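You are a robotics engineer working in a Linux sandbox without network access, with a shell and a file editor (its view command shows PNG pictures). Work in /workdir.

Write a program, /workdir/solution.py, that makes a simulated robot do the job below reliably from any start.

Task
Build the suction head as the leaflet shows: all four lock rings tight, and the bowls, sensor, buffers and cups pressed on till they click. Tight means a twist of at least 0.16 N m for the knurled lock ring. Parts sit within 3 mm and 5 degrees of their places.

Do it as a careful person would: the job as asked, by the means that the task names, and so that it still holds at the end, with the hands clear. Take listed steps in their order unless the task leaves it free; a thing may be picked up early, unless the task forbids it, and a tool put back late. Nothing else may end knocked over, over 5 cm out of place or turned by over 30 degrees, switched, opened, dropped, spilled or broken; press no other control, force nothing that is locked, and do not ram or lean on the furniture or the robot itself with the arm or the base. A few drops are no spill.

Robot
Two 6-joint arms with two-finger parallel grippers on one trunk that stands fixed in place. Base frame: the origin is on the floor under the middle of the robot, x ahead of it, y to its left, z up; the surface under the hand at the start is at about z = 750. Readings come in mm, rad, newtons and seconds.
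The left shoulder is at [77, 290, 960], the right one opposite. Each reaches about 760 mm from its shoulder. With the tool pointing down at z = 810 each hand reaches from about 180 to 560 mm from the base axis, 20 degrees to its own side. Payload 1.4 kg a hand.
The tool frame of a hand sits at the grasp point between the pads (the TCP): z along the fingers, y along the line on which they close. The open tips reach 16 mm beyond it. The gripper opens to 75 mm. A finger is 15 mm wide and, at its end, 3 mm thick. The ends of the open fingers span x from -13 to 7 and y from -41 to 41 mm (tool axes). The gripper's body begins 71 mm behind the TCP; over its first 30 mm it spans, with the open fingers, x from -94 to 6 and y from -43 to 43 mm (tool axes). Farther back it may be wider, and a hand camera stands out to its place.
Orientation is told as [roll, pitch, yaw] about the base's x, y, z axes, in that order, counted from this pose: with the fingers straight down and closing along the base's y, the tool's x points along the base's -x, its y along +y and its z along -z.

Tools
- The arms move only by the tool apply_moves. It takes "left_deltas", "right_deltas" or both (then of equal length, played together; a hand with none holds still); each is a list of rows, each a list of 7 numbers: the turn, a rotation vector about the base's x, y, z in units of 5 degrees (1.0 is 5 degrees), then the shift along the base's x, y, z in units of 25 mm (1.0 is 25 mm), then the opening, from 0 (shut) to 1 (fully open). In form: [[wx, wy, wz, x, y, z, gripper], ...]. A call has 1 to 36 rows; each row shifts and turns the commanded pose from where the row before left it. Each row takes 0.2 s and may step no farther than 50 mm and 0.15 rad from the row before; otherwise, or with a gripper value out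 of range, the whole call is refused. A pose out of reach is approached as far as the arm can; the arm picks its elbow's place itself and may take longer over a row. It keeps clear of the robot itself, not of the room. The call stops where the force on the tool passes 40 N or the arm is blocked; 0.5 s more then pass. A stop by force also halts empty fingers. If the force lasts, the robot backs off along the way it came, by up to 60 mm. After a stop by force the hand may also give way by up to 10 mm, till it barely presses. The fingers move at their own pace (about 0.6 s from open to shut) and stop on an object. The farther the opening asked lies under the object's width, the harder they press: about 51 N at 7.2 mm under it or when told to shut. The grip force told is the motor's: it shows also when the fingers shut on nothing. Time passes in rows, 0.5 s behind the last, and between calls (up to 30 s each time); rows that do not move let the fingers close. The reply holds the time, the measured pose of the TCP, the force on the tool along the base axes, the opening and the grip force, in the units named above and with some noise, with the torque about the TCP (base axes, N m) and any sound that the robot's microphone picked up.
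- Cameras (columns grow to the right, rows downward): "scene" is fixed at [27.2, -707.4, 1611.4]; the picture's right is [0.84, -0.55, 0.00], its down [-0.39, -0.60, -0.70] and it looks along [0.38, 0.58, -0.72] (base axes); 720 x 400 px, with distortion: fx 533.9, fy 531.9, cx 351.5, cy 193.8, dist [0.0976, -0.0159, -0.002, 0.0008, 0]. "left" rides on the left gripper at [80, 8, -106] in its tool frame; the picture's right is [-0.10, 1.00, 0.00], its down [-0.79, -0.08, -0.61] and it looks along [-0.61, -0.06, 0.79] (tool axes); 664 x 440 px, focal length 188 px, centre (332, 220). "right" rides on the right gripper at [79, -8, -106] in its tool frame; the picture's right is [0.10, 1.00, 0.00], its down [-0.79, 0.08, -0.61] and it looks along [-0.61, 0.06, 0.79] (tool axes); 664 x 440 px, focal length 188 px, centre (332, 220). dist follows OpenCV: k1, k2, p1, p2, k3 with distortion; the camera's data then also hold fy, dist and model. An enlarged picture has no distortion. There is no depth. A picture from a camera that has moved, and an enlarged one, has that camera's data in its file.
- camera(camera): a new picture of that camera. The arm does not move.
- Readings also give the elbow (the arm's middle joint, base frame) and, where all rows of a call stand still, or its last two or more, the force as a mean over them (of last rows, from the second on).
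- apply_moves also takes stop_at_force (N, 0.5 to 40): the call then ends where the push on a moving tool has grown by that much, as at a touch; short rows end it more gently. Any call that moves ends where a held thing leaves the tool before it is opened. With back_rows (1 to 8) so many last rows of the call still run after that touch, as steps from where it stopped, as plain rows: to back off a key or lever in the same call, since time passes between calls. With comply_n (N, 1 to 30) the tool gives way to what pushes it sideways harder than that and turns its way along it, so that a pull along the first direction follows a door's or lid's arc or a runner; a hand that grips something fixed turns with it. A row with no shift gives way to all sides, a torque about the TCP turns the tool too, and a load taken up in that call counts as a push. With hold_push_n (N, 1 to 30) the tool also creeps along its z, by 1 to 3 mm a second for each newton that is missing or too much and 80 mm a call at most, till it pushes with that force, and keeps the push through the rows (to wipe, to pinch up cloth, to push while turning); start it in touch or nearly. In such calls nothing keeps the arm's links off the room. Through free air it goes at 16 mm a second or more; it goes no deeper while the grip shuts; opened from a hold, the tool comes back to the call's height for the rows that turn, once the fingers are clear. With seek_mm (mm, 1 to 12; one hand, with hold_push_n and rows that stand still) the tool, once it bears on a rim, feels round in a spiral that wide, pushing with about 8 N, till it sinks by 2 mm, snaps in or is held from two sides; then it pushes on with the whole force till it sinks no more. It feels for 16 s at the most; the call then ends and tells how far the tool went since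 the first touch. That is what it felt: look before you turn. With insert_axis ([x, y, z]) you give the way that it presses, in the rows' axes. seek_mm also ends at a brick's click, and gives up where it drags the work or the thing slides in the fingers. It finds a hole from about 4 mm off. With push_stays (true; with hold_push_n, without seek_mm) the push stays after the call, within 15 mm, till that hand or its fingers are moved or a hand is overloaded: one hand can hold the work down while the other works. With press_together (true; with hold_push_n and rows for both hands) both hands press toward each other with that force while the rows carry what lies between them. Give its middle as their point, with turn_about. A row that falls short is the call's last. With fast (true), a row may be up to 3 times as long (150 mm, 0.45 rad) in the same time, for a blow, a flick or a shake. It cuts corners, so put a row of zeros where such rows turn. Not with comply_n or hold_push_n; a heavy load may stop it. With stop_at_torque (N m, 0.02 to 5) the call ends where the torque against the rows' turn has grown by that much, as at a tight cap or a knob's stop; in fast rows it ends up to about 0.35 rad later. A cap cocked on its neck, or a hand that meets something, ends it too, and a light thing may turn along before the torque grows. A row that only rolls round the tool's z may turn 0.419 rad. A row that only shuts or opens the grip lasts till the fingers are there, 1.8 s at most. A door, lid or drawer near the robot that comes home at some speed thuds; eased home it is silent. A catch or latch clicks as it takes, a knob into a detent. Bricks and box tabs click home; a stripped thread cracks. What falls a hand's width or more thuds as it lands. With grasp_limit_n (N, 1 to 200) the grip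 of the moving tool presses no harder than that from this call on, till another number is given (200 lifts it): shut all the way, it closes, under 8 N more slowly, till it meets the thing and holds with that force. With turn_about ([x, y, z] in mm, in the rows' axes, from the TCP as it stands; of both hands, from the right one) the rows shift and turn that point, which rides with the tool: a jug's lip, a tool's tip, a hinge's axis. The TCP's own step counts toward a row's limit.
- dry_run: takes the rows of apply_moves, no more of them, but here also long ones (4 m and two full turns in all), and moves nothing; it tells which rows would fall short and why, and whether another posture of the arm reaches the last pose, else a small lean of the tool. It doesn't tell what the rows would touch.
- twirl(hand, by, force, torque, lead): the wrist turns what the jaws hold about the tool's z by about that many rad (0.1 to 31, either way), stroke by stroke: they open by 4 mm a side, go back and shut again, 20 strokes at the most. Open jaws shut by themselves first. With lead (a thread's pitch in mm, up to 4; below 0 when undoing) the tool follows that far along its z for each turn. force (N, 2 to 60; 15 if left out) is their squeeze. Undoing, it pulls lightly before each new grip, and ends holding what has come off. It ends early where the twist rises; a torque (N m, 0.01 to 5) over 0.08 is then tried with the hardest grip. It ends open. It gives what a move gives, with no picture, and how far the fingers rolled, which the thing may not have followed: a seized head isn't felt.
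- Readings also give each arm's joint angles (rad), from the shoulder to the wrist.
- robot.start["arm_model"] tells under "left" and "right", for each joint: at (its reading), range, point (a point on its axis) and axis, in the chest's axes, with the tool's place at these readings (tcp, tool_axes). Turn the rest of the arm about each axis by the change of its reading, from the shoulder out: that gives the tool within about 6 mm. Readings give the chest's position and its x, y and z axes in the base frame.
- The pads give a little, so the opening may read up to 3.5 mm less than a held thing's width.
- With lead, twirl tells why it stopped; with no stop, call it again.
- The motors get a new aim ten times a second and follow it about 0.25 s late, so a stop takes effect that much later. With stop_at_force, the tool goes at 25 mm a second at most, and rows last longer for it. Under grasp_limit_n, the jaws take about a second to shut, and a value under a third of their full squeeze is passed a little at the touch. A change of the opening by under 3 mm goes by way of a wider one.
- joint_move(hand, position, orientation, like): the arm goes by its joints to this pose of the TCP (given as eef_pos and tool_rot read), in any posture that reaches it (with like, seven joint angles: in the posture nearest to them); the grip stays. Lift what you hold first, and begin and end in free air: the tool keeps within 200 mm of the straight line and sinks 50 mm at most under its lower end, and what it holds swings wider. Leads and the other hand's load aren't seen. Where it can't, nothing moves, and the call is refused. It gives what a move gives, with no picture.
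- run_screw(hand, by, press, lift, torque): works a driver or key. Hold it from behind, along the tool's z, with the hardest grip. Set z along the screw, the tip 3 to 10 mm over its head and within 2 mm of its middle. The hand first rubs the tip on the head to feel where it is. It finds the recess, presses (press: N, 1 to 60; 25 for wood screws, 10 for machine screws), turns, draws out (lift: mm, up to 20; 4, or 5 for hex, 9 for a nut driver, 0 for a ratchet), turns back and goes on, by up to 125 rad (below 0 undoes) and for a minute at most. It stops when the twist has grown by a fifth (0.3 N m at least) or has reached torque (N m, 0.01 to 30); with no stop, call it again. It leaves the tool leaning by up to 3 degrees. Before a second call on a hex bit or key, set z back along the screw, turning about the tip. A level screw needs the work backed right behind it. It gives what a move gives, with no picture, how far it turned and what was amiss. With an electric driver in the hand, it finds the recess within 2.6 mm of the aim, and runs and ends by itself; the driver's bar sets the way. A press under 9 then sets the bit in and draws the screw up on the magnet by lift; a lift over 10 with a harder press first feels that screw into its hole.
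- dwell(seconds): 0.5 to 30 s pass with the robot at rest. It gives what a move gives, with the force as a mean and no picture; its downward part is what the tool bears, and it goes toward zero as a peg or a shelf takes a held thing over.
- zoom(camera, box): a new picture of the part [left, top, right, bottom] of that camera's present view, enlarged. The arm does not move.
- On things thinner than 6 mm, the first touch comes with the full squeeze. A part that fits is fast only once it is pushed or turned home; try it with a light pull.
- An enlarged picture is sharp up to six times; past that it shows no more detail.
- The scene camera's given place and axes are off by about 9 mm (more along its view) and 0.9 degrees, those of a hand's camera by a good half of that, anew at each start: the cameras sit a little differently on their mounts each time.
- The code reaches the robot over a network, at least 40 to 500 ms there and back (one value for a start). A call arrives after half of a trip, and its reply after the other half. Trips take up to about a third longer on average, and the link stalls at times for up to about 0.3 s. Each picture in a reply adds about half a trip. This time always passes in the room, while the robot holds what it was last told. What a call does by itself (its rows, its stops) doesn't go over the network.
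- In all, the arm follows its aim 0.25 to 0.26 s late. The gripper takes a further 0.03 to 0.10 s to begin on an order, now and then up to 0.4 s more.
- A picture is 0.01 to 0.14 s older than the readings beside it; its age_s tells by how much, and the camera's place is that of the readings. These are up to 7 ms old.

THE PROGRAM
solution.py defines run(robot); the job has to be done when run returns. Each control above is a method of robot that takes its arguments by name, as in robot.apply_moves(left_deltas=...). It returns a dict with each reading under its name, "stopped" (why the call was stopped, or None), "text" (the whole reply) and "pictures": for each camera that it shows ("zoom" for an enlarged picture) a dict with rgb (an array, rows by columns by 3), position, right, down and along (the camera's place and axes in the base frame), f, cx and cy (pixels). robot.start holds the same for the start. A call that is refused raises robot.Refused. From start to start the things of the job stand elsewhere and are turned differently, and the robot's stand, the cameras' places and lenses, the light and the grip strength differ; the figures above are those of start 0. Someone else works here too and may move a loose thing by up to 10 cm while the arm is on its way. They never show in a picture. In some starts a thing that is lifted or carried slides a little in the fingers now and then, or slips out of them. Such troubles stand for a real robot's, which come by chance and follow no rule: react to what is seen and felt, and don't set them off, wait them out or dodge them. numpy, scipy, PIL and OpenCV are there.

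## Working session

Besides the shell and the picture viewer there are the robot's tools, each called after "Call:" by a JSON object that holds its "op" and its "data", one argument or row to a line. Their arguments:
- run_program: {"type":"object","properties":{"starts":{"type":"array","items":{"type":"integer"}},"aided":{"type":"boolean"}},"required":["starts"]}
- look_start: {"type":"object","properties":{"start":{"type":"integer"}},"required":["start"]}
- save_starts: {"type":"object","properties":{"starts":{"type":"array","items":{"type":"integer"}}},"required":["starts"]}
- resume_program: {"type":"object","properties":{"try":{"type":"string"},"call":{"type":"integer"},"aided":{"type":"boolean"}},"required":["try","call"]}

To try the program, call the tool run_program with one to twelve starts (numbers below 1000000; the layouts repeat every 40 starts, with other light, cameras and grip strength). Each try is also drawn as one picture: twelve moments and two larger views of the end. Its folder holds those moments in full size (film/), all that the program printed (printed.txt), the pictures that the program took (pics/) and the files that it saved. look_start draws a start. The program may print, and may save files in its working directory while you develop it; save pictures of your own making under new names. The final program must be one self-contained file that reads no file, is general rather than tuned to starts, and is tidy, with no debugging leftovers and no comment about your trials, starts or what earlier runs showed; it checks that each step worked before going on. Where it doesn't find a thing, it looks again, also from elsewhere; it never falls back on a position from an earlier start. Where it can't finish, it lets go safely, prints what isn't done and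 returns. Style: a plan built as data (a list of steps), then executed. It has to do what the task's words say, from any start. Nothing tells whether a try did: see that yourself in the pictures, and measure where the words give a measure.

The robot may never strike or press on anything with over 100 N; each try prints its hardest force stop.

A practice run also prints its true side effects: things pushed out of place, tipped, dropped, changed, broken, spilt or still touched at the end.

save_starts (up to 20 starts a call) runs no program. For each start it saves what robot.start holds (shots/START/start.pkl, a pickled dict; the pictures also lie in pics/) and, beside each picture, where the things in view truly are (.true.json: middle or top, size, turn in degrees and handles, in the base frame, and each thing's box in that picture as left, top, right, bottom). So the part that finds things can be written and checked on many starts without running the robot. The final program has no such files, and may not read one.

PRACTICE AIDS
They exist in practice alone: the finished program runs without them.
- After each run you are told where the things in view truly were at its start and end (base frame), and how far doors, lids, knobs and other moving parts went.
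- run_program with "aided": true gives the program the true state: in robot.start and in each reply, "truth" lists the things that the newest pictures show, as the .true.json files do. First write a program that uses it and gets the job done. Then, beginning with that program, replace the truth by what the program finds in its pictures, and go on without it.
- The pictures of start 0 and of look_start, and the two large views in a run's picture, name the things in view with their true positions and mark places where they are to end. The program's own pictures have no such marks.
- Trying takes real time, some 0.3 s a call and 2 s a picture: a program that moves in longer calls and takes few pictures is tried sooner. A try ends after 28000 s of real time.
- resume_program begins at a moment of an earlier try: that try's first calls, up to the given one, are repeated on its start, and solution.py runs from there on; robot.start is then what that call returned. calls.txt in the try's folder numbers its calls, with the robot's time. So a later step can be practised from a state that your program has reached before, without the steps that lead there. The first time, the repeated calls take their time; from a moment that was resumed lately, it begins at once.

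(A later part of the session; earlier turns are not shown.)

```bash
cd /workdir; wc -l src/*.py; cat src/a_head.py src/b_model.py src/c_view.py
```

```text
    99 src/a_head.py
    48 src/b_model.py
   388 src/c_view.py
   193 src/c_xshape.py
   202 src/d_chain.py
    78 src/e_room.py
   144 src/e_search.py
   269 src/f_arm.py
   191 src/g_bench.py
   124 src/h_grasp.py
   175 src/i_hands.py
   196 src/j_plan.py
  2107 total
"""Build the suction head as the leaflet shows.

All places are kept in the mat's frame: the origin lies on the mat under the
middle of the base plate, x points toward the leaflet, y to the left, z up.
Lengths are in mm, angles in rad.  Poses are 4 x 4 matrices.
"""
from dataclasses import dataclass
from functools import cache, cached_property

import cv2
import numpy as np
from scipy.linalg import block_diag
from scipy.spatial.transform import Rotation

cv2.setNumThreads(1)

X, Y, Z = np.eye(3)
DEG = np.pi / 180
TOOL_DOWN = np.diag([-1.0, 1.0, -1.0])


class Trouble(Exception):
    """A step did not work and has to be tried anew; around a place, things may have moved."""

    def __init__(self, reason, place=None):
        super().__init__(reason)
        self.place = place


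# ---------------------------------------------------------------- geometry

def turn(vector):
    return Rotation.from_rotvec(np.reshape(vector, (-1, 3))).as_matrix().reshape(np.shape(vector) + (3,))


def turn_vector(matrix):
    return Rotation.from_matrix(matrix).as_rotvec()


def unit(v):
    return v / np.maximum(np.linalg.norm(v, axis=-1, keepdims=True), 1e-9)


def angle_between(a, b):
    return np.arccos(np.clip(np.sum(a * b, axis=-1), -1, 1))


def pose_of(rotation=np.eye(3), place=(0, 0, 0)):
    rotation, place = np.asarray(rotation, float), np.asarray(place, float)
    pose = np.zeros(np.broadcast_shapes(rotation.shape[:-2], place.shape[:-1]) + (4, 4))
    pose[..., :3, :3], pose[..., :3, 3], pose[..., 3, 3] = rotation, place, 1
    return pose


def inverse(pose):
    back = np.swapaxes(pose[..., :3, :3], -1, -2)
    return pose_of(back, -(back @ pose[..., :3, 3:])[..., 0])


def carry(pose, points):
    """Points (n, 3) of a frame, in the frame that holds the pose (or each of the poses)."""
    return np.asarray(points, float) @ np.swapaxes(pose[..., :3, :3], -1, -2) + (
        pose[..., None, :3, 3] if pose.ndim > 2 else pose[:3, 3])


def shifted(pose, shift):
    return pose_of(pose[..., :3, :3], pose[..., :3, 3] + shift)


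def nudged(pose, step):
    """The pose shifted by step[:3] and turned about its own origin by step[3:]."""
    return pose_of(turn(step[3:]) @ pose[:3, :3], pose[:3, 3] + step[:3])


def step_between(start, end):
    return np.r_[end[:3, 3] - start[:3, 3], turn_vector(end[:3, :3] @ start[:3, :3].T)]


def frame_along(axis):
    """A rotation whose z is the axis."""
    return frame_toward(axis, np.where(np.abs(axis[..., :1]) < 0.8, X, Y))


def frame_toward(axis, toward):
    """A rotation whose z is the axis and whose x leans to the given side."""
    side = unit(np.cross(axis, toward))
    return np.stack([np.cross(side, axis), side, np.broadcast_to(axis, side.shape)], -1)


def level(azimuth):
    """Level unit vectors at these azimuths."""
    return np.stack([np.cos(azimuth), np.sin(azimuth), np.zeros(np.shape(azimuth))], -1)


def camera_pose(shot):
    axes = np.column_stack([shot["right"], shot["down"], shot["along"]])
    return pose_of(Rotation.from_matrix(axes).as_matrix(), shot["position"])


# ---------------------------------------------------------------- the kit

MAT_HEIGHT = 762.0
TABLE_Z = -12.0
TABLE_FRONT = -246.0
PLATE_Z = 32.0
MAT = np.array([[-200.0, -400.0, TABLE_Z], [90.0, 400.0, 0.0]])
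PLATE = np.array([[-60.0, -120.0, PLATE_Z - 18], [60.0, 120.0, PLATE_Z]])
BAR = np.array([[-163.0, -76.0, 0.0], [-131.0, 76.0, 14.6]])
STEMS = [(38.0, 95.0), (38.0, -95.0), (-38.0, 95.0), (-38.0, -95.0)]
STEM_HEIGHT = 56.0
SEATS = [(30.0, 31.0), (30.0, -31.0)]
SENSOR_HOLE = (-34.0, 0.0)
BUFFER_HOLES = [(-34.0, 46.0), (-34.0, -46.0)]
BAR_HOLES = [(-147.0, 60.0), (-147.0, 0.0), (-147.0, -60.0)]
PINS = [(5.5, 363.5), (5.5, 307), (5.5, 251), (5.5, 195), (-147, 280), (-147, 220),
        (-75.5, -200), (-75.5, -276), (-75.5, -352), (14.5, -352)]
LABEL = np.array([[-198.0, 240.0, 0.0], [-187.0, 391.0, 0.0]])
AREA = np.array([[-252.0, -480.0], [156.0, 528.0]])
PATCH = 24.0
SURE = 0.47
PITCH = 1.25
TWIST = 0.2
COUNTS = {"spring": 4, "ring": 4, "filter": 2, "bowl": 2, "sensor": 1, "buffer": 2, "cup": 4}
ROBOT_DECK = np.array([[-85.0, -430.0, 790.0], [162.0, 430.0, 858.0]])
HAND_CORNERS = np.array([(x, y, z) for x in (-94, 6) for y in (-45, 45) for z in (-68, -110)])


def ground_height(points):
    """The height of the table, the mat, the bar or the plate under each point."""
    x, y = points[..., 0], points[..., 1]
    height = np.full(x.shape, TABLE_Z)
    for low, high in (MAT, BAR, PLATE):
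        height[(x > low[0]) & (x < high[0]) & (y > low[1]) & (y < high[1])] = high[2]
    return height


def on_open_mat(point, margin=16):
    return not ground_height(point + margin * level(np.arange(8) * np.pi / 4)).any()


def finger_corners(opening, side):
    """Corners of one finger's hull in the tool frame."""
    outline = [(7, 16, 3), (-9, 16, 3), (7, -10, 8), (-36, -10, 8), (7, -55, 23), (-84, -55, 23),
               (7, -71, 23), (-98, -62, 23), (-98, -71, 23)]
    return np.array([(x, side * (opening / 2 + y), z) for x, z, thick in outline for y in (0, thick)])


# ---------------------------------------------------------------- pictures

class View:
    """A picture with its camera's pose in the mat's frame."""

    def __init__(self, shot, pose):
        self.rgb, self.f, self.pose = shot["rgb"], shot["f"], pose
        self.middle = np.array([shot["cx"], shot["cy"]]) - 0.5
        self.size = np.array(self.rgb.shape[1::-1])
        self.hidden = np.zeros(self.rgb.shape[:2], np.uint8)
        self.levels = {}

    @cached_property
    def image(self):
        return cv2.GaussianBlur(self.rgb.astype(np.float32), (0, 0), 0.7)

    @property
    def eye(self):
        return self.pose[:3, 3]

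    def project(self, points, pose=None):
        """Pixels of points; those behind the camera land far outside."""
        pose = self.pose if pose is None else pose
        local = (points - pose[:3, 3]) @ pose[:3, :3]
        pixels = self.middle + self.f * local[..., :2] / np.maximum(local[..., 2:], 5)
        return np.where(local[..., 2:] > 5, np.clip(pixels, -2e4, 2e4), -2e4)

    def rays(self, pixels):
        flat = (np.asarray(pixels) - self.middle) / self.f
        return np.concatenate([flat, np.ones(flat.shape[:-1] + (1,))], -1) @ self.pose[:3, :3].T

    def on_level(self, pixels, z):
        rays = self.rays(pixels)
        return self.eye + rays * ((z - self.eye[2]) / np.minimum(rays[..., 2:], -1e-3))

    def sample(self, image, pixels, outside=0):
        flat = pixels.reshape(len(pixels), -1, 2).astype(np.float32)
        values = cv2.remap(image, flat, None, cv2.INTER_LINEAR,
                           borderMode=cv2.BORDER_CONSTANT, borderValue=outside)
        return values.reshape(pixels.shape[:-1] + image.shape[2:])

    def within(self, pixels):
        return ((pixels >= 3) & (pixels < self.size - 4)).all(-1)

    def shows(self, pixels):
        cells = np.clip(pixels, 0, self.size - 1).astype(int)
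        return self.within(pixels) & (self.hidden[cells[..., 1], cells[..., 0]] == 0)

    def hide(self, points, grow, pose=None):
        """Leave the hull of the points' image, grown by so many pixels, out of all fits."""
        pixels = self.project(points, pose)
        if (pixels > -2e4).all():
            hull = cv2.convexHull(np.round(pixels).astype(np.int32))
            cv2.fillConvexPoly(self.hidden, hull, 1)
            cv2.polylines(self.hidden, [hull], True, 1, 2 * grow)
            for maps in self.levels.values():
                maps.cover(self.hidden)

    def uncover(self, hidden):
        """Go back to an earlier mask."""
        self.hidden = hidden.copy()
        for maps in self.levels.values():
            maps.cover(self.hidden)

    def scale_at(self, point):
        """Pixels per mm at a point."""
        return self.f / max((point - self.eye) @ self.pose[:3, 2], 20)

    def maps(self, point):
        """The picture's edge and colour maps, at a size that suits things near a point."""
        return self.level(int(np.clip(self.scale_at(point) / 1.6 + 0.3, 1, 5)))

    def level(self, shrink):
        if shrink not in self.levels:
            self.levels[shrink] = Maps(self, shrink)
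        return self.levels[shrink]

    def normals(self, points, tangents):
        """Pixels of outline points, and the unit normals of the outline there."""
        pixels = self.project(points)
        along = unit(self.project(points + 0.1 * tangents) - pixels)
        return pixels, np.stack([-along[:, 1], along[:, 0]], -1)

    def edge_score(self, guesses, tangents, shrink):
        """How many points of each guess at an outline (guesses, points, 3) lie on fitting edges."""
        maps, normals = self.level(shrink), self.normals(guesses[0], tangents)[1]
        across = np.round(np.arctan2(normals[:, 1], normals[:, 0]) * 8 / np.pi).astype(int) % 8
        cells = maps.cells(self.project(guesses))
        return (maps.near.ravel()[cells * 8 + across] * maps.open.ravel()[cells]).sum(1) / 255

    def edges(self, points, tangents, reach, image=None):
        """Look across an outline for the picture's edges.

        Gives the offset of each edge in pixels, its strength, and how the
        outline point's pixel moves across the edge with the point.
        """
        image = self.image if image is None else image
        pixels, normals = self.normals(points, tangents)
        spacing = max(0.5, reach / 10)
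        steps = np.arange(-int(reach / spacing) - 2, int(reach / spacing) + 3) * spacing
        along = np.stack([normals[:, 1], -normals[:, 0]], -1)
        grid = (pixels[:, None, None] + normals[:, None, None] * steps[:, None, None]
                + along[:, None, None] * np.array([-1.5, 0, 1.5])[:, None])
        grid = np.clip(grid, 0, self.size - 1)
        profile = self.sample(image, grid).mean(2).reshape(len(points), len(steps), -1)
        slope = np.linalg.norm(profile[:, 2:] - profile[:, :-2], axis=2) / (2 * spacing)
        before, here, after = slope[:, :-2], slope[:, 1:-1], slope[:, 2:]
        steps = steps[2:-2]
        peaks = (here > before) & (here >= after)
        best = np.argmax(peaks * here * np.exp(-0.8 * (steps / reach) ** 2), axis=1)
        rows = np.arange(len(points))
        a, b, c = before[rows, best], here[rows, best], after[rows, best]
        offsets = steps[best] + spacing * np.clip(0.5 * (a - c) / (a - 2 * b + c - 1e-6), -0.5, 0.5)
        strength = b * peaks.any(1) * self.shows(pixels)
        local = (points - self.eye) @ self.pose[:3, :3]
        depth = np.maximum(local[:, 2:], 5)
        pull = np.c_[normals, -(normals * local[:, :2]).sum(1, keepdims=True) / depth] * self.f / depth
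        return offsets, strength, pull @ self.pose[:3, :3].T


def ramp(values, zero, one):
    return np.clip((values - zero) / (one - zero), 0, 1)


def colour_map(rgb, colour):
    """How well each pixel fits a colour, from 0 to 1."""
    red, green, blue = np.moveaxis(rgb.astype(np.float32), -1, 0)
    top = np.maximum(np.maximum(red, green), blue)
    if colour == "dark":
        return ramp(top, 105, 75) * ramp(top - np.minimum(red, blue), 30, 18)
    if colour == "pale":
        return ramp(top, 45, 70) * ramp(np.abs(blue - red) / (top + 10), 0.4, 0.25)
    if colour == "cool":
        return ramp(top, 25, 45) * ramp((red - blue) / (top + 10), 0.3, 0.15)
    hue = (green - blue) / np.maximum(red - blue, 1)
    low, high = {"red": (-0.5, 0.13), "orange": (0.2, 0.5), "yellow": (0.6, 1.1)}[colour]
    return (ramp((red - blue) / (red + 15), 0.25, 0.45)
            * ramp(hue, low - 0.08, low) * ramp(hue, high + 0.08, high))


class Maps:
    """For scoring guesses: how near each pixel is to an edge of each of eight directions."""

    def __init__(self, view, shrink):
        self.shrink = shrink
        width, height = view.size // shrink
        self.rgb = cv2.resize(view.rgb[:height * shrink, :width * shrink], (width, height),
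                              interpolation=cv2.INTER_AREA)
        self.cover(view.hidden)
        tone = cv2.GaussianBlur(20 * np.sqrt(self.rgb.astype(np.float32) + 12), (0, 0), 0.8)
        dx, dy = cv2.Sobel(tone, -1, 1, 0) / 8, cv2.Sobel(tone, -1, 0, 1) / 8
        xx, xy, yy = (dx * dx).sum(-1), (dx * dy).sum(-1), (dy * dy).sum(-1)
        strength = np.sqrt(xx + yy)
        sharp = np.maximum(strength - 0.6 * cv2.medianBlur(np.minimum(strength * 8, 255).astype(np.uint8), 9) / 8, 0)
        thin = cv2.Canny((dx * 32).astype(np.int16), (dy * 32).astype(np.int16), 16, 24, L2gradient=True) > 0
        self.ridges = thin * ramp(np.log(sharp + 0.1), np.log(0.9), np.log(5.0)).astype(np.float32)
        angle = np.arctan2(2 * xy, xx - yy) / 2
        channels = []
        for direction in np.arange(8) * np.pi / 8:
            near = self.ridges * ramp(np.cos(2 * (angle - direction)), 0.5, 0.87).astype(np.float32)
            spread = near
            for grow, keep in enumerate((0.85, 0.6, 0.4, 0.22)):
                spread = cv2.dilate(spread, cv2.getStructuringElement(grow % 2, (3, 3)))
                near = np.maximum(near, keep * spread)
            channels.append((255 * near).astype(np.uint8))
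        self.near = np.stack(channels, -1)
        self.colours = {}

    def cover(self, hidden):
        height, width = self.rgb.shape[:2]
        hidden = hidden[self.shrink // 2::self.shrink, self.shrink // 2::self.shrink]
        self.open = np.pad(hidden[1:height - 1, 1:width - 1] == 0, 1)

    def colour(self, name):
        if name not in self.colours:
            fit = cv2.morphologyEx(colour_map(self.rgb, name), cv2.MORPH_CLOSE, np.ones((3, 3), np.uint8))
            if name == "red":
                for blob in cv2.findContours((fit > 0.5).astype(np.uint8), cv2.RETR_EXTERNAL, cv2.CHAIN_APPROX_SIMPLE)[0]:
                    cv2.fillConvexPoly(fit, cv2.convexHull(blob), 1.0)
            self.colours[name] = fit.astype(np.float16)
        return self.colours[name]

    def cells(self, pixels):
        """Flat indices of the view's pixels in these maps."""
        height, width = self.open.shape
        cells = (pixels + 0.5) * np.float32(1 / self.shrink)
        return (np.clip(cells[..., 1], 0, height - 1).astype(np.int32) * width
                + np.clip(cells[..., 0], 0, width - 1).astype(np.int32))


def line_points(start, end, count, margin=0.06):
    start, end = np.asarray(start, float), np.asarray(end, float)
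    shares = np.linspace(margin, 1 - margin, count)[:, None]
    return start + (end - start) * shares, np.tile(unit(end - start), (count, 1))


def arc_points(centre, radius, count, middle=0.0, half=np.pi):
    angles = middle + half * ((np.arange(count) + 0.5) * 2 / count - 1)
    return np.asarray(centre, float) + radius * level(angles), level(angles + np.pi / 2)


def joined(pieces):
    return tuple(np.concatenate(column) for column in zip(*pieces))


def robust_solve(slopes, offsets, weights, scale, prior, gap):
    """The step that best meets the offsets and a prior (information, gap to its mean)."""
    step = np.zeros(slopes.shape[1])
    for widen in (3.0, 2.0, 1.4, 1.0, 1.0):
        trust = weights / (1 + ((offsets - slopes @ step) / (scale * widen)) ** 2) ** 2
        information = slopes.T @ (slopes * trust[:, None])
        step = np.linalg.solve(information + prior, slopes.T @ (trust * offsets) + prior @ gap)
    return step, information


def crosses_box(points, eye, box):
    """Whether the box stands between each point and the eye."""
    rays = eye - points
    ends = np.array([(corner - points) / np.where(np.abs(rays) < 1e-9, 1e-9, rays) for corner in box])
    return np.maximum(ends.min(0).max(-1), 0.004) < np.minimum(ends.max(0).min(-1), 1)


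def box_outline(box, eye, spacing, rims=True):
    """The edges of a box's top and, of the sides that face the eye, the lower ones.

    Without rims the upper edges of those sides are left out."""
    pieces = []
    for axis in (0, 1):
        for end, outward in ((0, -1), (1, 1)):
            start, stop = box[0].copy(), box[1].copy()
            start[axis] = stop[axis] = box[end, axis]
            facing = (eye[axis] - start[axis]) * outward > 0 and box[0, 2] < box[1, 2]
            for z in box[:1 + rims, 2] if facing else box[1:, 2]:
                start[2] = stop[2] = z
                length = np.linalg.norm(stop - start)
                pieces.append(line_points(start, stop, int(length / spacing), 4 / length))
    return pieces


def post_outline(foot, radius, low, high, eye):
    """The two side edges of an upright post."""
    facing = np.arctan2(eye[1] - foot[1], eye[0] - foot[0])
    half = np.arccos(min(1.0, radius / np.hypot(*(eye - foot)[:2])))
    return [line_points(side + low * Z, side + high * Z, int((high - low) / 4) + 1)
            for side in foot + radius * level(facing + np.array([-half, half]))]


def fixture_outline(eye):
    """Points and tangents on the edges of the mat, the plate and the bar."""
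    pieces = (box_outline(MAT - 1.2 * Z, eye, 10, False) + box_outline(PLATE[[0, 1]] * [1, 1, 0] + PLATE_Z * Z, eye, 5)
              + box_outline(BAR * [1, 1, 0] + BAR[1, 2] * Z, eye, 8))
    pieces += [arc_points((*hole, PLATE_Z), 5.0, 10) for hole in BUFFER_HOLES]
    pieces.append(arc_points((*SENSOR_HOLE, PLATE_Z), 7.0, 12))
    for x, y in SEATS:
        pieces.append(arc_points((x, y, PLATE_Z), 12.85, 10, np.arctan2(eye[1] - y, eye[0] - x), 1.3))
    for x, y in STEMS:
        for radius, low, high in ((3.9, 4, 24), (3.3, 44, 54)):
            pieces += post_outline(np.array([x, y, PLATE_Z]), radius, low, high, eye)
    points, tangents = joined(pieces)
    clear = ~crosses_box(points, eye, PLATE + [[0.5], [-0.5]])
    return points[clear], tangents[clear]


def finger_outline(opening):
    """Points and tangents on the edges of the fingers that their camera sees, in the tool frame."""
    lines = [((8, 1.8, 12), (8.3, 5.25, -8), 10), ((9.4, 6, -15), (10, 13.9, -35), 6), ((6, 0.5, 16), (6, 2, 16), 5),
             ((2, 0, 16), (-6, 0.15, 16), 4), ((-11.9, -0.25, 8), (-37.3, 1.3, -20), 6)]
    return joined([line_points(*((np.array(end) + opening / 2 * Y) * [1, side, 1] for end in ends), count)
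                   for side in (-1, 1) for *ends, count in lines])


def blueness(rgb):
    """How blue each pixel is against its brightness: about 0.3 on the mat, 0 on grey."""
    rgb = rgb.astype(np.float32)
    return (rgb[..., 2] - rgb[..., 0]) / (rgb[..., 2] + rgb[..., 0] + 25)


def mat_evidence(rgb):
    """1 where a pixel is as blue as the mat, -1 where it is light and not blue, else near 0."""
    rgb = cv2.GaussianBlur(rgb.astype(np.float32), (0, 0), 1.0)
    blue = np.clip((blueness(rgb) - 0.14) / 0.05, -1, 1)
    light = np.clip(rgb.max(-1) / 60 - 0.9, 0.1, 1)
    return np.where(blue > 0, blue, blue * light).astype(np.float32)


def mat_pattern(spacing):
    """Points in the mat's frame, with 1 where they are blue and -1 where they are not."""
    x, y = np.meshgrid(np.arange(MAT[0, 0] - 40, MAT[1, 0] + 40, spacing) + spacing / 2,
                       np.arange(MAT[0, 1] - 60, MAT[1, 1] + 60, spacing) + spacing / 2)
    points = np.c_[x.ravel(), y.ravel(), np.zeros(x.size)]
    signs = -np.ones(len(points))
    for box, sign in ((MAT, 1), (PLATE, -1), (BAR, -1)):
        inside = ((points[:, :2] > box[0, :2]) & (points[:, :2] < box[1, :2])).all(1)
        signs[inside], points[inside, 2] = sign, box[1, 2]
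    return points, signs


def find_mat(shots):
    """The mat's rough pose in the robot's base frame, from its blue in several pictures."""
    cell, low = 8.0, np.array([-300.0, -1100.0])
    x, y = np.meshgrid(np.arange(190), np.arange(275))
    ground = np.stack([low[0] + x * cell, low[1] + y * cell, np.full(x.shape, MAT_HEIGHT)], -1)
    evidence = np.zeros(x.shape, np.float32)
    for shot in shots:
        view = View(shot, camera_pose(shot))
        seen = view.sample(mat_evidence(view.rgb), view.project(ground))
        evidence += np.where(seen > 0, seen, 0.5 * seen) * (ground[..., 0] > 60)
    points, signs = mat_pattern(cell / 2)
    best = (-np.inf, None)
    for yaw in np.arange(-70, 71, 2) * DEG:
        cells = np.round(points @ turn(yaw * Z).T / cell).astype(int) + 70
        pattern = np.zeros((141, 141), np.float32)
        np.add.at(pattern, (cells[:, 1], cells[:, 0]), signs)
        _, score, _, at = cv2.minMaxLoc(cv2.filter2D(evidence, -1, pattern, borderType=cv2.BORDER_CONSTANT))
        if score > best[0]:
            best = (score, pose_of(turn(yaw * Z), [*(low + np.array(at) * cell), MAT_HEIGHT]))
    return best[1]


def search_pose(view, spread, score, rounds):
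    """Move a view to the pose that scores best among tries around it; spread is its covariance.

    score takes a function from points to their pixels in each try, and the round's number.
    """
    generator = np.random.default_rng(0)
    root, mean = np.linalg.cholesky(spread), np.zeros(6)
    scatter = 1.3 * np.eye(6)
    for number in range(rounds):
        tries = mean + generator.standard_normal((200, 6)) @ scatter.T
        steps = tries @ root.T
        back = inverse(pose_of(turn(steps[:, 3:]) @ view.pose[:3, :3], view.eye + steps[:, :3]))

        def project(points):
            local = carry(back, points)
            return view.middle + view.f * local[..., :2] / np.maximum(local[..., 2:], 5)

        elite = tries[np.argsort(2 * (tries ** 2).sum(1) - score(project, number))[:20]]
        scatter = np.linalg.cholesky(0.7 * np.cov(elite.T) + 0.3 * scatter @ scatter.T)
        mean = elite.mean(0)
    view.pose = nudged(view.pose, root @ mean)


def align_by_blue(view, spread):
    """Bring a view near its true pose by the mat's blue."""
    evidence = mat_evidence(view.rgb) * (view.hidden == 0)
    points, signs = mat_pattern(14.0)

    def score(project, number):
        seen = view.sample(cv2.GaussianBlur(evidence, (0, 0), 5.5 - number / 2), project(points))
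        return seen @ signs - 0.5 * np.abs(seen).sum(1)

    search_pose(view, spread, score, 9)


def align_by_edges(view, spread, points, tangents):
    """Bring a view near its true pose by the edges of an outline."""
    pixels, normals = view.normals(points, tangents)
    shown = view.shows(pixels)
    across = np.round(np.arctan2(normals[shown, 1], normals[shown, 0]) * 8 / np.pi).astype(int) % 8
    coarse = 4 if view.f > 300 else 2

    def score(project, number):
        maps = view.level(max(coarse >> number // 4, 1))
        return maps.near.ravel()[maps.cells(project(points[shown])) * 8 + across].sum(1) * 2.0 / max(len(across), 60)

    search_pose(view, spread, score, 11)


def align_to_outline(view, expected, spread, reaches, outline=fixture_outline):
    """Fit a view's pose to the edges of an outline, which is a function of the eye.

    Gives the information gained on the pose, and the share of the edges in
    sight that were found.
    """
    prior = np.linalg.inv(spread)
    for reach in reaches:
        points, tangents = outline(view.eye)
        offsets, strength, pull = view.edges(points, tangents, reach)
        slopes = np.c_[-pull, np.cross(pull, points - view.eye)]
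        scale = max(0.5, reach / 5)
        weights = ramp(strength, 1, 5) / (2.5 * scale) ** 2
        step, information = robust_solve(slopes, offsets, weights, scale, prior,
                                         step_between(view.pose, expected))
        view.pose = nudged(view.pose, step)
    found = (np.abs(offsets - slopes @ step) < 0.7 + view.f / 1000) & (strength > 1.5)
    return information, found.sum() / max(view.shows(view.project(points)).sum(), 25)
```

```bash
cd /workdir; cat src/c_xshape.py src/d_chain.py
```

```text
# ---------------------------------------------------------------- the parts' shapes

class Shape:
    """A body of revolution, in a frame that has its origin in the middle of its foot.

    The profile runs in (radius, height) from the foot up the outside; creases are
    those of its circles that show as edges; lying is its tilt when it has fallen over.
    """

    CELL = 0.1
    MARKS = 48

    def __init__(self, colour, profile, creases, lying=90):
        self.colour, self.lying = colour, lying * DEG
        self.profile = np.array([(0, 0), *profile, (0, profile[-1][1])], float)
        self.creases = np.array(creases, float)
        self.radius, self.length = self.profile.max(0)
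        self.middle = self.length / 2 * Z
        self.section = np.zeros((int(self.length / self.CELL) + 12, int(self.radius / self.CELL) + 12), np.uint8)
        cv2.fillPoly(self.section, [np.round(self.profile / self.CELL + [0, 5]).astype(np.int32)], 1)
        self.section = cv2.erode(self.section, np.ones((5, 5), np.uint8))
        corners = cv2.convexHull(self.profile.astype(np.float32))[:, 0]
        self.hull = np.concatenate([arc_points((0, 0, z), r, 16, np.pi / 16)[0] for r, z in corners if r])
        self.sketches = {}

    def placed(self, centres, axes):
        """The poses that have these middles and axes."""
        return pose_of(frame_along(axes), centres - axes * self.length / 2)

    def hides(self, points, eye):
        """Whether the body stands between each point and the eye, all in its own frame."""
        steps = np.arange(0.7, self.length + self.radius, 1.0)[:, None]
        march = points[:, None] + unit(eye - points)[:, None] * steps
        rows = np.clip(march[..., 2] / self.CELL + 5.5, 0, self.section.shape[0] - 1)
        columns = np.clip(np.hypot(march[..., 0], march[..., 1]) / self.CELL, 0, self.section.shape[1] - 1)
        return self.section[rows.astype(int), columns.astype(int)].any(1)

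    def outline(self, eye, spacing):
        """Points and tangents of the edges that show from an eye in the body's own frame."""
        pieces = [arc_points((0, 0, z), r, int(2 * np.pi * r / spacing) + 4) for r, z in self.creases]
        away, facing = np.hypot(eye[0], eye[1]), np.arctan2(eye[1], eye[0])
        for (r0, z0), (r1, z1) in zip(self.profile, self.profile[1:]):
            if z1 - z0 < 2:
                continue
            cosine = (r0 + (r1 - r0) / (z1 - z0) * (eye[2] - z0)) / max(away, 1e-6)
            if abs(cosine) < 0.95:
                for out in level(facing + np.array([-1, 1]) * np.arccos(cosine)):
                    count = int((z1 - z0) / spacing) + 1
                    pieces.append(line_points(r0 * out + z0 * Z, r1 * out + z1 * Z, count, 0.5 / count))
        points, tangents = joined(pieces)
        shown = ~self.hides(points, eye)
        return points[shown], tangents[shown]

    def sketch(self, slant, distance):
        """Marks on the outline for an eye on the body's x side, measured from its middle: their
        points and tangents, and the way out of the silhouette for those that lie on it."""
        key = (round(slant / (3 * DEG)), round(np.log(distance) * 3))
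        if key not in self.sketches:
            eye = self.middle + np.exp(key[1] / 3) * (turn(key[0] * 3 * DEG * Y) @ Z)
            points, tangents = self.outline(eye, 1.0)
            rays = unit(points - eye)
            normals = unit(np.cross(tangents, rays))
            misses = [~self.hides(points + side * normals + self.length * rays * 0.7, eye)
                      & ~self.hides(points + side * normals, eye) for side in (1.5, -1.5)]
            outward = normals * (1.0 * misses[0] - misses[1])[:, None]
            kept = np.arange(len(points)) if self.colour != "red" else np.flatnonzero(outward.any(1))
            kept = kept[np.linspace(0, len(kept) - 1, self.MARKS).astype(int)]
            self.sketches[key] = np.array([points[kept] - self.middle, tangents[kept], outward[kept]])
        return self.sketches[key]

    def score(self, views, centres, axes):
        """How well the views bear out guesses: several middles (axes, middles, 3) for each axis."""
        total = weights = 0
        anchors = centres.mean(1)
        for view in views:
            maps = view.maps(anchors.mean(0))
            sight = view.eye - anchors
            slants, distances = angle_between(unit(sight), axes), np.linalg.norm(sight, axis=1)
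            sketches = np.array([self.sketch(*seen) for seen in zip(slants, distances)])
            points, tangents, outward = np.swapaxes(sketches, 0, 1) @ np.swapaxes(frame_toward(axes, sight), 1, 2)
            points = points + anchors[:, None]
            pixels = view.project(points)
            along = view.project(points + 0.1 * tangents) - pixels
            across = np.round(np.arctan2(along[..., 0], -along[..., 1]) * 8 / np.pi).astype(np.int32) % 8
            out = (view.project(points + 2.2 * outward) - pixels).astype(np.float32)[:, None]
            moves = (view.project(centres) - view.project(anchors)[:, None]).astype(np.float32)
            marks = pixels.astype(np.float32)[:, None] + moves[:, :, None]
            cells = maps.cells(marks)
            clear = ~(crosses_box(points, view.eye, PLATE) | crosses_box(points, view.eye, BAR))
            shown = maps.open.ravel()[cells] & clear[:, None]
            rim = shown & outward.any(-1)[:, None]
            colour = maps.colour(self.colour).ravel()
            edges = (maps.near.ravel()[cells * 8 + across[:, None]] * shown).sum(-1) / 255
            inside, outside = ((colour[maps.cells(marks + side * out)] * rim).sum(-1) / (rim.sum(-1) + 0.5)
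                               for side in (-1, 1))
            count = shown.sum(-1)
            if self.colour in ("pale", "cool"):
                fit = edges * (0.5 + 0.5 * inside)
            else:
                share = 0.6 if self.colour == "red" else 0.3
                fit = (1 - share) * edges * (0.15 + 0.85 * inside) + share * count * (inside - outside)
            sharpness = min(view.scale_at(anchors.mean(0)), 3.0)
            total, weights = total + sharpness * fit, weights + sharpness * count
        return total / np.maximum(weights + 8, 45)

    def search(self, views, pose, spread, rests=False, rounds=5):
        """Improve a rough pose by trying guesses around it; spread is in mm and rad.
        With rests, the guesses lie on the ground.  Gives the best pose and its score."""
        generator = np.random.default_rng(0)
        centre, axis = carry(pose, self.middle), pose[:3, 2]
        for narrow in 0.62 ** np.arange(rounds):
            tips = generator.standard_normal((24 if spread[1] else 1, 3)) * spread[1] * narrow
            shifts = generator.standard_normal((len(tips), 100 if spread[1] else 400, 3)) * spread[0] * narrow
            tips[0] = shifts[0, 0] = 0
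            axes, centres = unit(axis + tips), centre + shifts
            if rests:
                centres = self.resting(centres, axes)
            scores = self.score(views, centres, axes)
            best = np.unravel_index(np.argmax(scores), scores.shape)
            centre, axis = centres[best], axes[best[0]]
        return self.placed(centre, axis), scores[best]

    def slipped(self, view, pose, tool):
        """The best of the poses to which the body may have slid and swung between the pads, and its score."""
        swings = np.arange(-30, 31, 3.0)[:, None]
        along, across = (steps.ravel() for steps in np.meshgrid(np.arange(-12, 12.1, 0.75), np.arange(-4, 4.1, 1.0)))
        turns, pad = turn(swings * DEG * tool[:3, 1]), carry(tool, 10 * Z)
        axes = turns @ pose[:3, 2]
        centres = ((pad + turns @ (carry(pose, self.middle) - pad))[:, None] + along[:, None] * axes[:, None]
                   + across[:, None] * np.cross(axes, tool[:3, 1])[:, None])
        scores = self.score([view], centres, axes)
        unlikely = 0.006 * np.abs(swings) + 0.005 * np.abs(along) + 0.03 * np.abs(across)
        best = np.unravel_index(np.argmax(scores - unlikely), scores.shape)
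        return self.placed(centres[best], axes[best[0]]), scores[best]

    def resting(self, centres, axes):
        """These middles (axes, middles, 3), at the height where the body touches the ground."""
        hull = (self.hull - self.middle) @ np.swapaxes(frame_toward(axes, Z + 1e-3 * X), 1, 2)
        lifts = ground_height(centres[:, :, None, :2] + hull[:, None, :, :2]) - hull[:, None, :, 2]
        return np.concatenate([centres[..., :2], lifts.max(-1)[..., None]], -1)

    def fit(self, views, pose, spread, expected=None):
        """Fit a pose to the edges in the views; spread is the covariance of the expected pose.

        Each view may be off a little across its sight and much along it, for a body's
        size tells its distance poorly.  Gives the pose and the share of its edges found.
        """
        expected = pose if expected is None else expected
        sights = [unit(pose[:3, 3] - view.eye) for view in views]
        prior = np.linalg.inv(block_diag(spread, *(0.12 * np.eye(3) + 25 * np.outer(way, way) for way in sights)))
        images, slack = [self.picture_of(view, pose) for view in views], np.zeros((len(views), 3))
        for reach in (1.4, 0.8, 0.5):
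            rows = []
            for view, image, shift, own in zip(views, images, slack, np.eye(len(views))):
                seen = shifted(pose, shift)
                points, tangents = self.outline(carry(inverse(seen), view.eye), 1.2)
                points, tangents = carry(seen, points), tangents @ seen[:3, :3].T
                pixel = 1 / view.scale_at(seen[:3, 3])
                offsets, strength, pull = view.edges(points, tangents, max(reach / pixel, 2), image)
                rows.append((np.c_[pull, np.cross(points - seen[:3, 3], pull), np.kron(own, pull)] * pixel,
                             offsets * pixel, ramp(strength, 0.4, 2.0), view.shows(view.project(points))))
            slopes, offsets, trust, shown = joined(rows)
            scale = max(0.15, reach / 4)
            step = robust_solve(slopes, offsets, trust / (2 * scale) ** 2, scale, prior,
                                np.r_[step_between(pose, expected), -slack.ravel()])[0]
            pose, slack = nudged(pose, step[:6]), slack + step[6:].reshape(-1, 3)
        found = (np.abs(offsets - slopes @ step) < 0.3) * trust
        return pose, found.sum() / max(shown.sum(), 30)

    def picture_of(self, view, pose):
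        """The image whose edges are the body's: for a spring, its red with the gaps closed."""
        if self.colour != "red":
            return view.image
        size = 2 * int(2.5 * view.scale_at(pose[:3, 3])) + 1
        brush = cv2.getStructuringElement(cv2.MORPH_ELLIPSE, (size, size))
        closed = cv2.morphologyEx((100 * colour_map(view.image, "red")).astype(np.uint8), cv2.MORPH_CLOSE, brush)
        return cv2.GaussianBlur(closed.astype(np.float32), (0, 0), 1.0)


SHAPES = {
    "spring": Shape("red", [(6, 0), (7.15, 1.2), (7.15, 24.8), (6, 26)], [(7.0, 1.2), (7.1, 24.8)]),
    "ring": Shape("cool", [(8, 0), (8, 3.5), (12.9, 3.5), (12.9, 15)],
                  [(8, 0), (12.7, 3.5), (12.7, 15), (4.3, 15), (4.3, 0)]),
    "filter": Shape("pale", [(9.4, 0), (10, 0.6), (10, 23.4), (9.4, 24)],
                    [(10, 0.6), (10, 23.4), (4.4, 23), (4.4, 1), (9.4, 24), (9.4, 0)]),
    "bowl": Shape("cool", [(16.5, 0), (16.5, 35), (14.5, 37)], [(16.5, 0), (16.5, 6), (16.3, 35.5)]),
    "sensor": Shape("orange", [(4.9, 0), (5.9, 1), (5.9, 14), (9, 14), (9, 59), (8, 60)],
                    [(5.6, 0.4), (9, 14), (9, 20), (8.8, 59.4)]),
    "buffer": Shape("yellow", [(3.2, 0), (4, 0.8), (4, 14), (9, 14), (9, 47), (7.4, 54.3), (4, 56)],
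                    [(3.7, 0.3), (9, 14), (7.4, 54.3)]),
    "cup": Shape("dark", [(10, 0), (10, 14.5), (15.5, 18.5), (11, 22), (16.5, 26), (11.5, 29.5), (20, 35), (20, 36)],
                 [(10, 0), (15.5, 18.5), (16.5, 26), (20, 35.6)], 75),
}
# ---------------------------------------------------------------- the arms

class Chain:
    """An arm's nominal kinematics in the robot's base frame."""

    JOINTS = [0, 1, 3, 4, 5, 6]
    SQUARE = np.array([0, 0, 1, 1, 1, 0]) * np.pi / 2

    def __init__(self, start, hand):
        model = start["arm_model"][hand]
        chest = np.round(start["chest position"], 0)
        self.limits = np.array(model["range"])[self.JOINTS]
        self.zero = np.array(model["at"])[self.JOINTS]
        self.points = np.array(model["point"])[self.JOINTS] + chest
        self.axes = unit(np.array(model["axis"])[self.JOINTS])
        axes = Rotation.from_matrix(np.array(model["tool_axes"]).T).as_matrix()
        self.tool = pose_of(axes, np.array(model["tcp"]) + chest)
        tool, self.points, axes = self.forward(self.SQUARE)
        self.points[:, 1] = self.points[0, 1]
        self.zero, self.axes = self.SQUARE, np.round(axes)
        self.tool = pose_of(TOOL_DOWN, [tool[0, 3], self.points[0, 1], tool[2, 3]])
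        upper, fore = np.diff(self.points[1:4], axis=0)
        self.straight = self.SQUARE[2] - angle_between(unit(upper), unit(fore))

    def forward(self, joints):
        """The tool's pose, and a point on each joint's axis with that axis."""
        joints = np.asarray(joints)
        link = pose_of(place=np.zeros(joints.shape[:-1] + (3,)))
        turns = turn((joints - self.zero)[..., None] * self.axes)
        moves = pose_of(turns, self.points - (turns @ self.points[:, :, None])[..., 0])
        points, axes = [], []
        for index in range(6):
            points.append(link[..., :3, :3] @ self.points[index] + link[..., :3, 3])
            axes.append(link[..., :3, :3] @ self.axes[index])
            link = link @ moves[..., index, :, :]
        return link @ self.tool, np.stack(points, -2), np.stack(axes, -2)

    def solve(self, poses):
        """Joint angles for tool poses, elbow up; NaN where the arm is too short."""
        foot = self.points[0]
        wrist = np.array([self.points[5, 0], foot[1], self.points[4, 2]])
        _, shoulder, elbow, knuckle = (self.points[:4, 0] - foot[0]) + 1j * self.points[:4, 2]
        rotation = poses[..., :3, :3] @ TOOL_DOWN
        centre = poses[..., :3, 3] - rotation @ (self.tool[:3, 3] - wrist)
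        out = centre - foot
        swing = np.arctan2(out[..., 1], out[..., 0])
        rest = turn(-swing[..., None] * Z) @ rotation
        pitch = np.arctan2(rest[..., 0, 2], rest[..., 2, 2])
        lean = -np.arcsin(np.clip(rest[..., 1, 2], -1, 1))
        roll = np.arctan2(rest[..., 1, 0], rest[..., 1, 1])
        drop = wrist[0] - foot[0] + 1j * wrist[2] - knuckle
        span = (np.hypot(out[..., 0], out[..., 1]) + 1j * centre[..., 2]
                - drop * np.exp(-1j * pitch) - shoulder)
        upper, fore = elbow - shoulder, knuckle - elbow
        cosine = (abs(span) ** 2 - abs(upper) ** 2 - abs(fore) ** 2) / (2 * abs(upper * fore))
        bend = np.arccos(np.where(np.abs(cosine) < 1, cosine, np.nan)) + np.angle(fore / upper)
        lift = -np.angle(span / (upper + fore * np.exp(-1j * np.nan_to_num(bend))))
        signs = self.axes.sum(1)
        return self.SQUARE + signs * np.stack([swing, lift, bend, pitch - lift - bend, lean, roll], -1)

    def torques(self, tool, points, axes):
        """The arm's weight on each joint in N m, roughly."""
        centres = np.array([points[0], (points[1] + points[2]) / 2, (points[2] + points[3]) / 2,
                            points[4], points[5], carry(tool, [-10, 0, -105])])
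        newtons = np.array([0, 12.8, 9.8, 4.4, 3.9, 7.4])
        moments = np.cumsum((centres * newtons[:, None])[::-1], 0)[::-1]
        levers = moments - np.cumsum(newtons[::-1])[::-1, None] * points
        return (axes * np.cross(levers, -Z)).sum(1) / 1000


class Calibration:
    """Where an arm's tool and camera truly are for its readings, learnt from pictures.

    A Kalman filter holds the foot's pose in the mat's frame, each joint's offset,
    sag under weight and play, the camera's pose on its mount, and a rest that
    is only good near the posture of the last picture.
    """

    FOOT, OFFSET, SAG, PLAY, MOUNT, REST = (slice(6 * n, 6 * n + 6) for n in range(6))
    UNMODELLED = np.diag([0.6] * 3 + [0.002] * 3) ** 2
    WOBBLE = np.diag([0.25] * 3 + [0.001] * 3) ** 2
    DOUBT = np.diag([2.5] * 3 + [0.008] * 3) ** 2

    def __init__(self, chain, mount, base):
        self.chain, self.nominal_mount, self.nominal_base = chain, mount, base
        self.state = np.zeros(36)
        self.state[self.SAG] = [0, 0.0008, 0.001, 0.008, 0.018, 0.02]
        self.state[self.PLAY] = [-0.0028, -0.0008, -0.0003, -0.0004, -0.001, -0.001]
        self.spread = np.diag([25, 25, 10, 0.015, 0.015, 0.04,
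                               0.01, 0.02, 0.03, 0.05, 0.04, 0.04,
                               1e-5, 0.001, 0.002, 0.004, 0.007, 0.01,
                               0.0012, 0.0007, 0.0005, 0.0005, 0.0007, 0.0007,
                               4, 3, 5, 0.007, 0.007, 0.007, 0, 0, 0, 0, 0, 0]) ** 2
        self.anchor = np.full(6, 10.0)

    @property
    def base(self):
        """The robot's base frame in the mat's frame, as this arm's foot has it."""
        foot = pose_of(place=self.chain.points[0])
        return nudged(self.nominal_base @ foot, self.state[self.FOOT]) @ inverse(foot)

    @property
    def mount(self):
        return nudged(self.nominal_mount, self.state[self.MOUNT])

    def errors(self, joints, sides):
        torques = self.chain.torques(*self.chain.forward(joints))
        return self.state[self.OFFSET] + self.state[self.SAG] * torques + self.state[self.PLAY] * sides

    def fade(self, joints):
        return np.exp(-np.linalg.norm(joints - self.anchor) / 1.0)

    def tool(self, joints, sides):
        """The tool's true pose for joint readings; sides tells where each joint came from."""
        pose = self.base @ self.chain.forward(joints + self.errors(joints, sides))[0]
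        return nudged(pose, self.state[self.REST] * self.fade(joints))

    def joints(self, pose, sides=0):
        """The joint readings at which the tool truly has this pose."""
        rest = self.state[self.REST] * np.nan_to_num(self.fade(self.rough_joints(pose)))
        true = self.chain.solve(inverse(self.base) @ nudged(pose, -rest))
        if np.isnan(true).any():
            raise Trouble("a place is out of reach")
        return true - self.errors(true - self.state[self.OFFSET], sides)

    def rough_tool(self, joints):
        return self.base @ self.chain.forward(joints + self.state[self.OFFSET])[0]

    def rough_joints(self, poses):
        return self.chain.solve(inverse(self.base) @ poses) - self.state[self.OFFSET]

    def camera(self, joints, sides):
        """Move the filter to a posture.  Gives the camera's expected pose and how it depends on the state."""
        keep = np.r_[np.ones(30), np.full(6, self.fade(joints))]
        self.state, self.spread, self.anchor = self.state * keep, self.spread * np.outer(keep, keep), joints
        self.spread[self.REST, self.REST] += (1 - keep[-1] ** 2) * self.UNMODELLED
        base, tool = self.base, self.tool(joints, sides)
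        torques = self.chain.torques(*self.chain.forward(joints))
        _, points, axes = self.chain.forward(joints + self.errors(joints, sides))
        points, axes = carry(base, points), axes @ base[:3, :3].T
        pose = tool @ self.mount
        by_joint = np.r_[np.cross(axes, pose[:3, 3] - points).T, axes.T]
        by_foot, by_rest = np.eye(6), np.eye(6)
        by_foot[:3, 3:] = np.cross(np.eye(3), pose[:3, 3] - points[0]).T
        by_rest[:3, 3:] = np.cross(np.eye(3), pose[:3, 3] - tool[:3, 3]).T
        by_mount = np.kron(np.eye(2), tool[:3, :3])
        return pose, np.c_[by_foot, by_joint, by_joint * torques, by_joint * sides, by_mount, by_rest]

    def learn(self, slopes, noise, step, information):
        """Take in a fit that moved a quantity by step; slopes ties it to the state."""
        total = slopes @ self.spread @ slopes.T + noise
        shared = self.spread @ slopes.T
        gained = np.linalg.solve(np.eye(len(step)) + information @ total, information)
        self.state = self.state + shared @ np.linalg.solve(total, step)
        self.spread = self.spread - shared @ gained @ shared.T
        self.spread = (self.spread + self.spread.T) / 2 + np.diag(np.diag(self.spread)) * 1e-5

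    def find_fingers(self, view, opening):
        """Learn the camera's place on the hand from a view of the fingers, and tell if they were found."""
        expected, outline = self.mount, finger_outline(opening)
        spread, noise = self.spread[self.MOUNT, self.MOUNT], np.diag([0.4, 0.3, 0.5] + [0.003] * 3) ** 2
        view.pose = expected
        align_by_edges(view, spread + noise, *outline)
        information, share = align_to_outline(view, expected, spread + noise, [7, 5, 3, 3], lambda eye: outline)
        print('fingers', share, step_between(expected, view.pose) * [1, 1, 1, 57, 57, 57])  # DEV
        if share > 0.6:
            self.learn(np.eye(36)[self.MOUNT], noise, step_between(expected, view.pose), information)
        return share > 0.6

    def locate(self, view, joints, sides):
        """Set a view's pose by the fixture's edges in it, learn from it, and tell if they were found."""
        expected, slopes = self.camera(joints, sides)
        spread = slopes @ self.spread @ slopes.T + self.WOBBLE
        across = np.c_[np.eye(3) / 200, np.cross(np.eye(3), expected[:3, 2]).T]
        doubt = np.sqrt(np.linalg.eigvalsh(across @ spread @ across.T)[-1])
        view.pose = expected
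        if doubt > 0.05:
            align_by_blue(view, spread)
        elif view.shows(view.project(fixture_outline(view.eye)[0])).sum() < 25:
            return False
        begin, best = view.pose, (0, expected)
        for searching in (False, True):
            view.pose = begin
            if searching:
                align_by_edges(view, self.DOUBT + spread * min(1, (0.02 / doubt) ** 2), *fixture_outline(view.eye))
            reaches = [reach for reach in (10, 7) if reach < 2.5 * doubt * view.f and not searching]
            share = align_to_outline(view, expected, spread + self.DOUBT, reaches + [4.5, 3, 2.5])[1]
            best = max(best, (share - 0.05 * searching, view.pose), key=lambda pair: pair[0])
            if share > 0.8:
                break
        view.pose = best[1]
        information, share = align_to_outline(view, expected, spread, [2.5, 2])
        step = step_between(expected, view.pose)
        surprise = step @ np.linalg.solve(spread, step)
        view.share, view.chi, view.doubt, view.step, view.searched = share, surprise, doubt * view.f, step, searching  # DEV
        if share < 0.55 or surprise > 200 * share ** 3:
            view.pose = expected
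            return False
        self.learn(slopes, self.WOBBLE, step, information)
        return True
```

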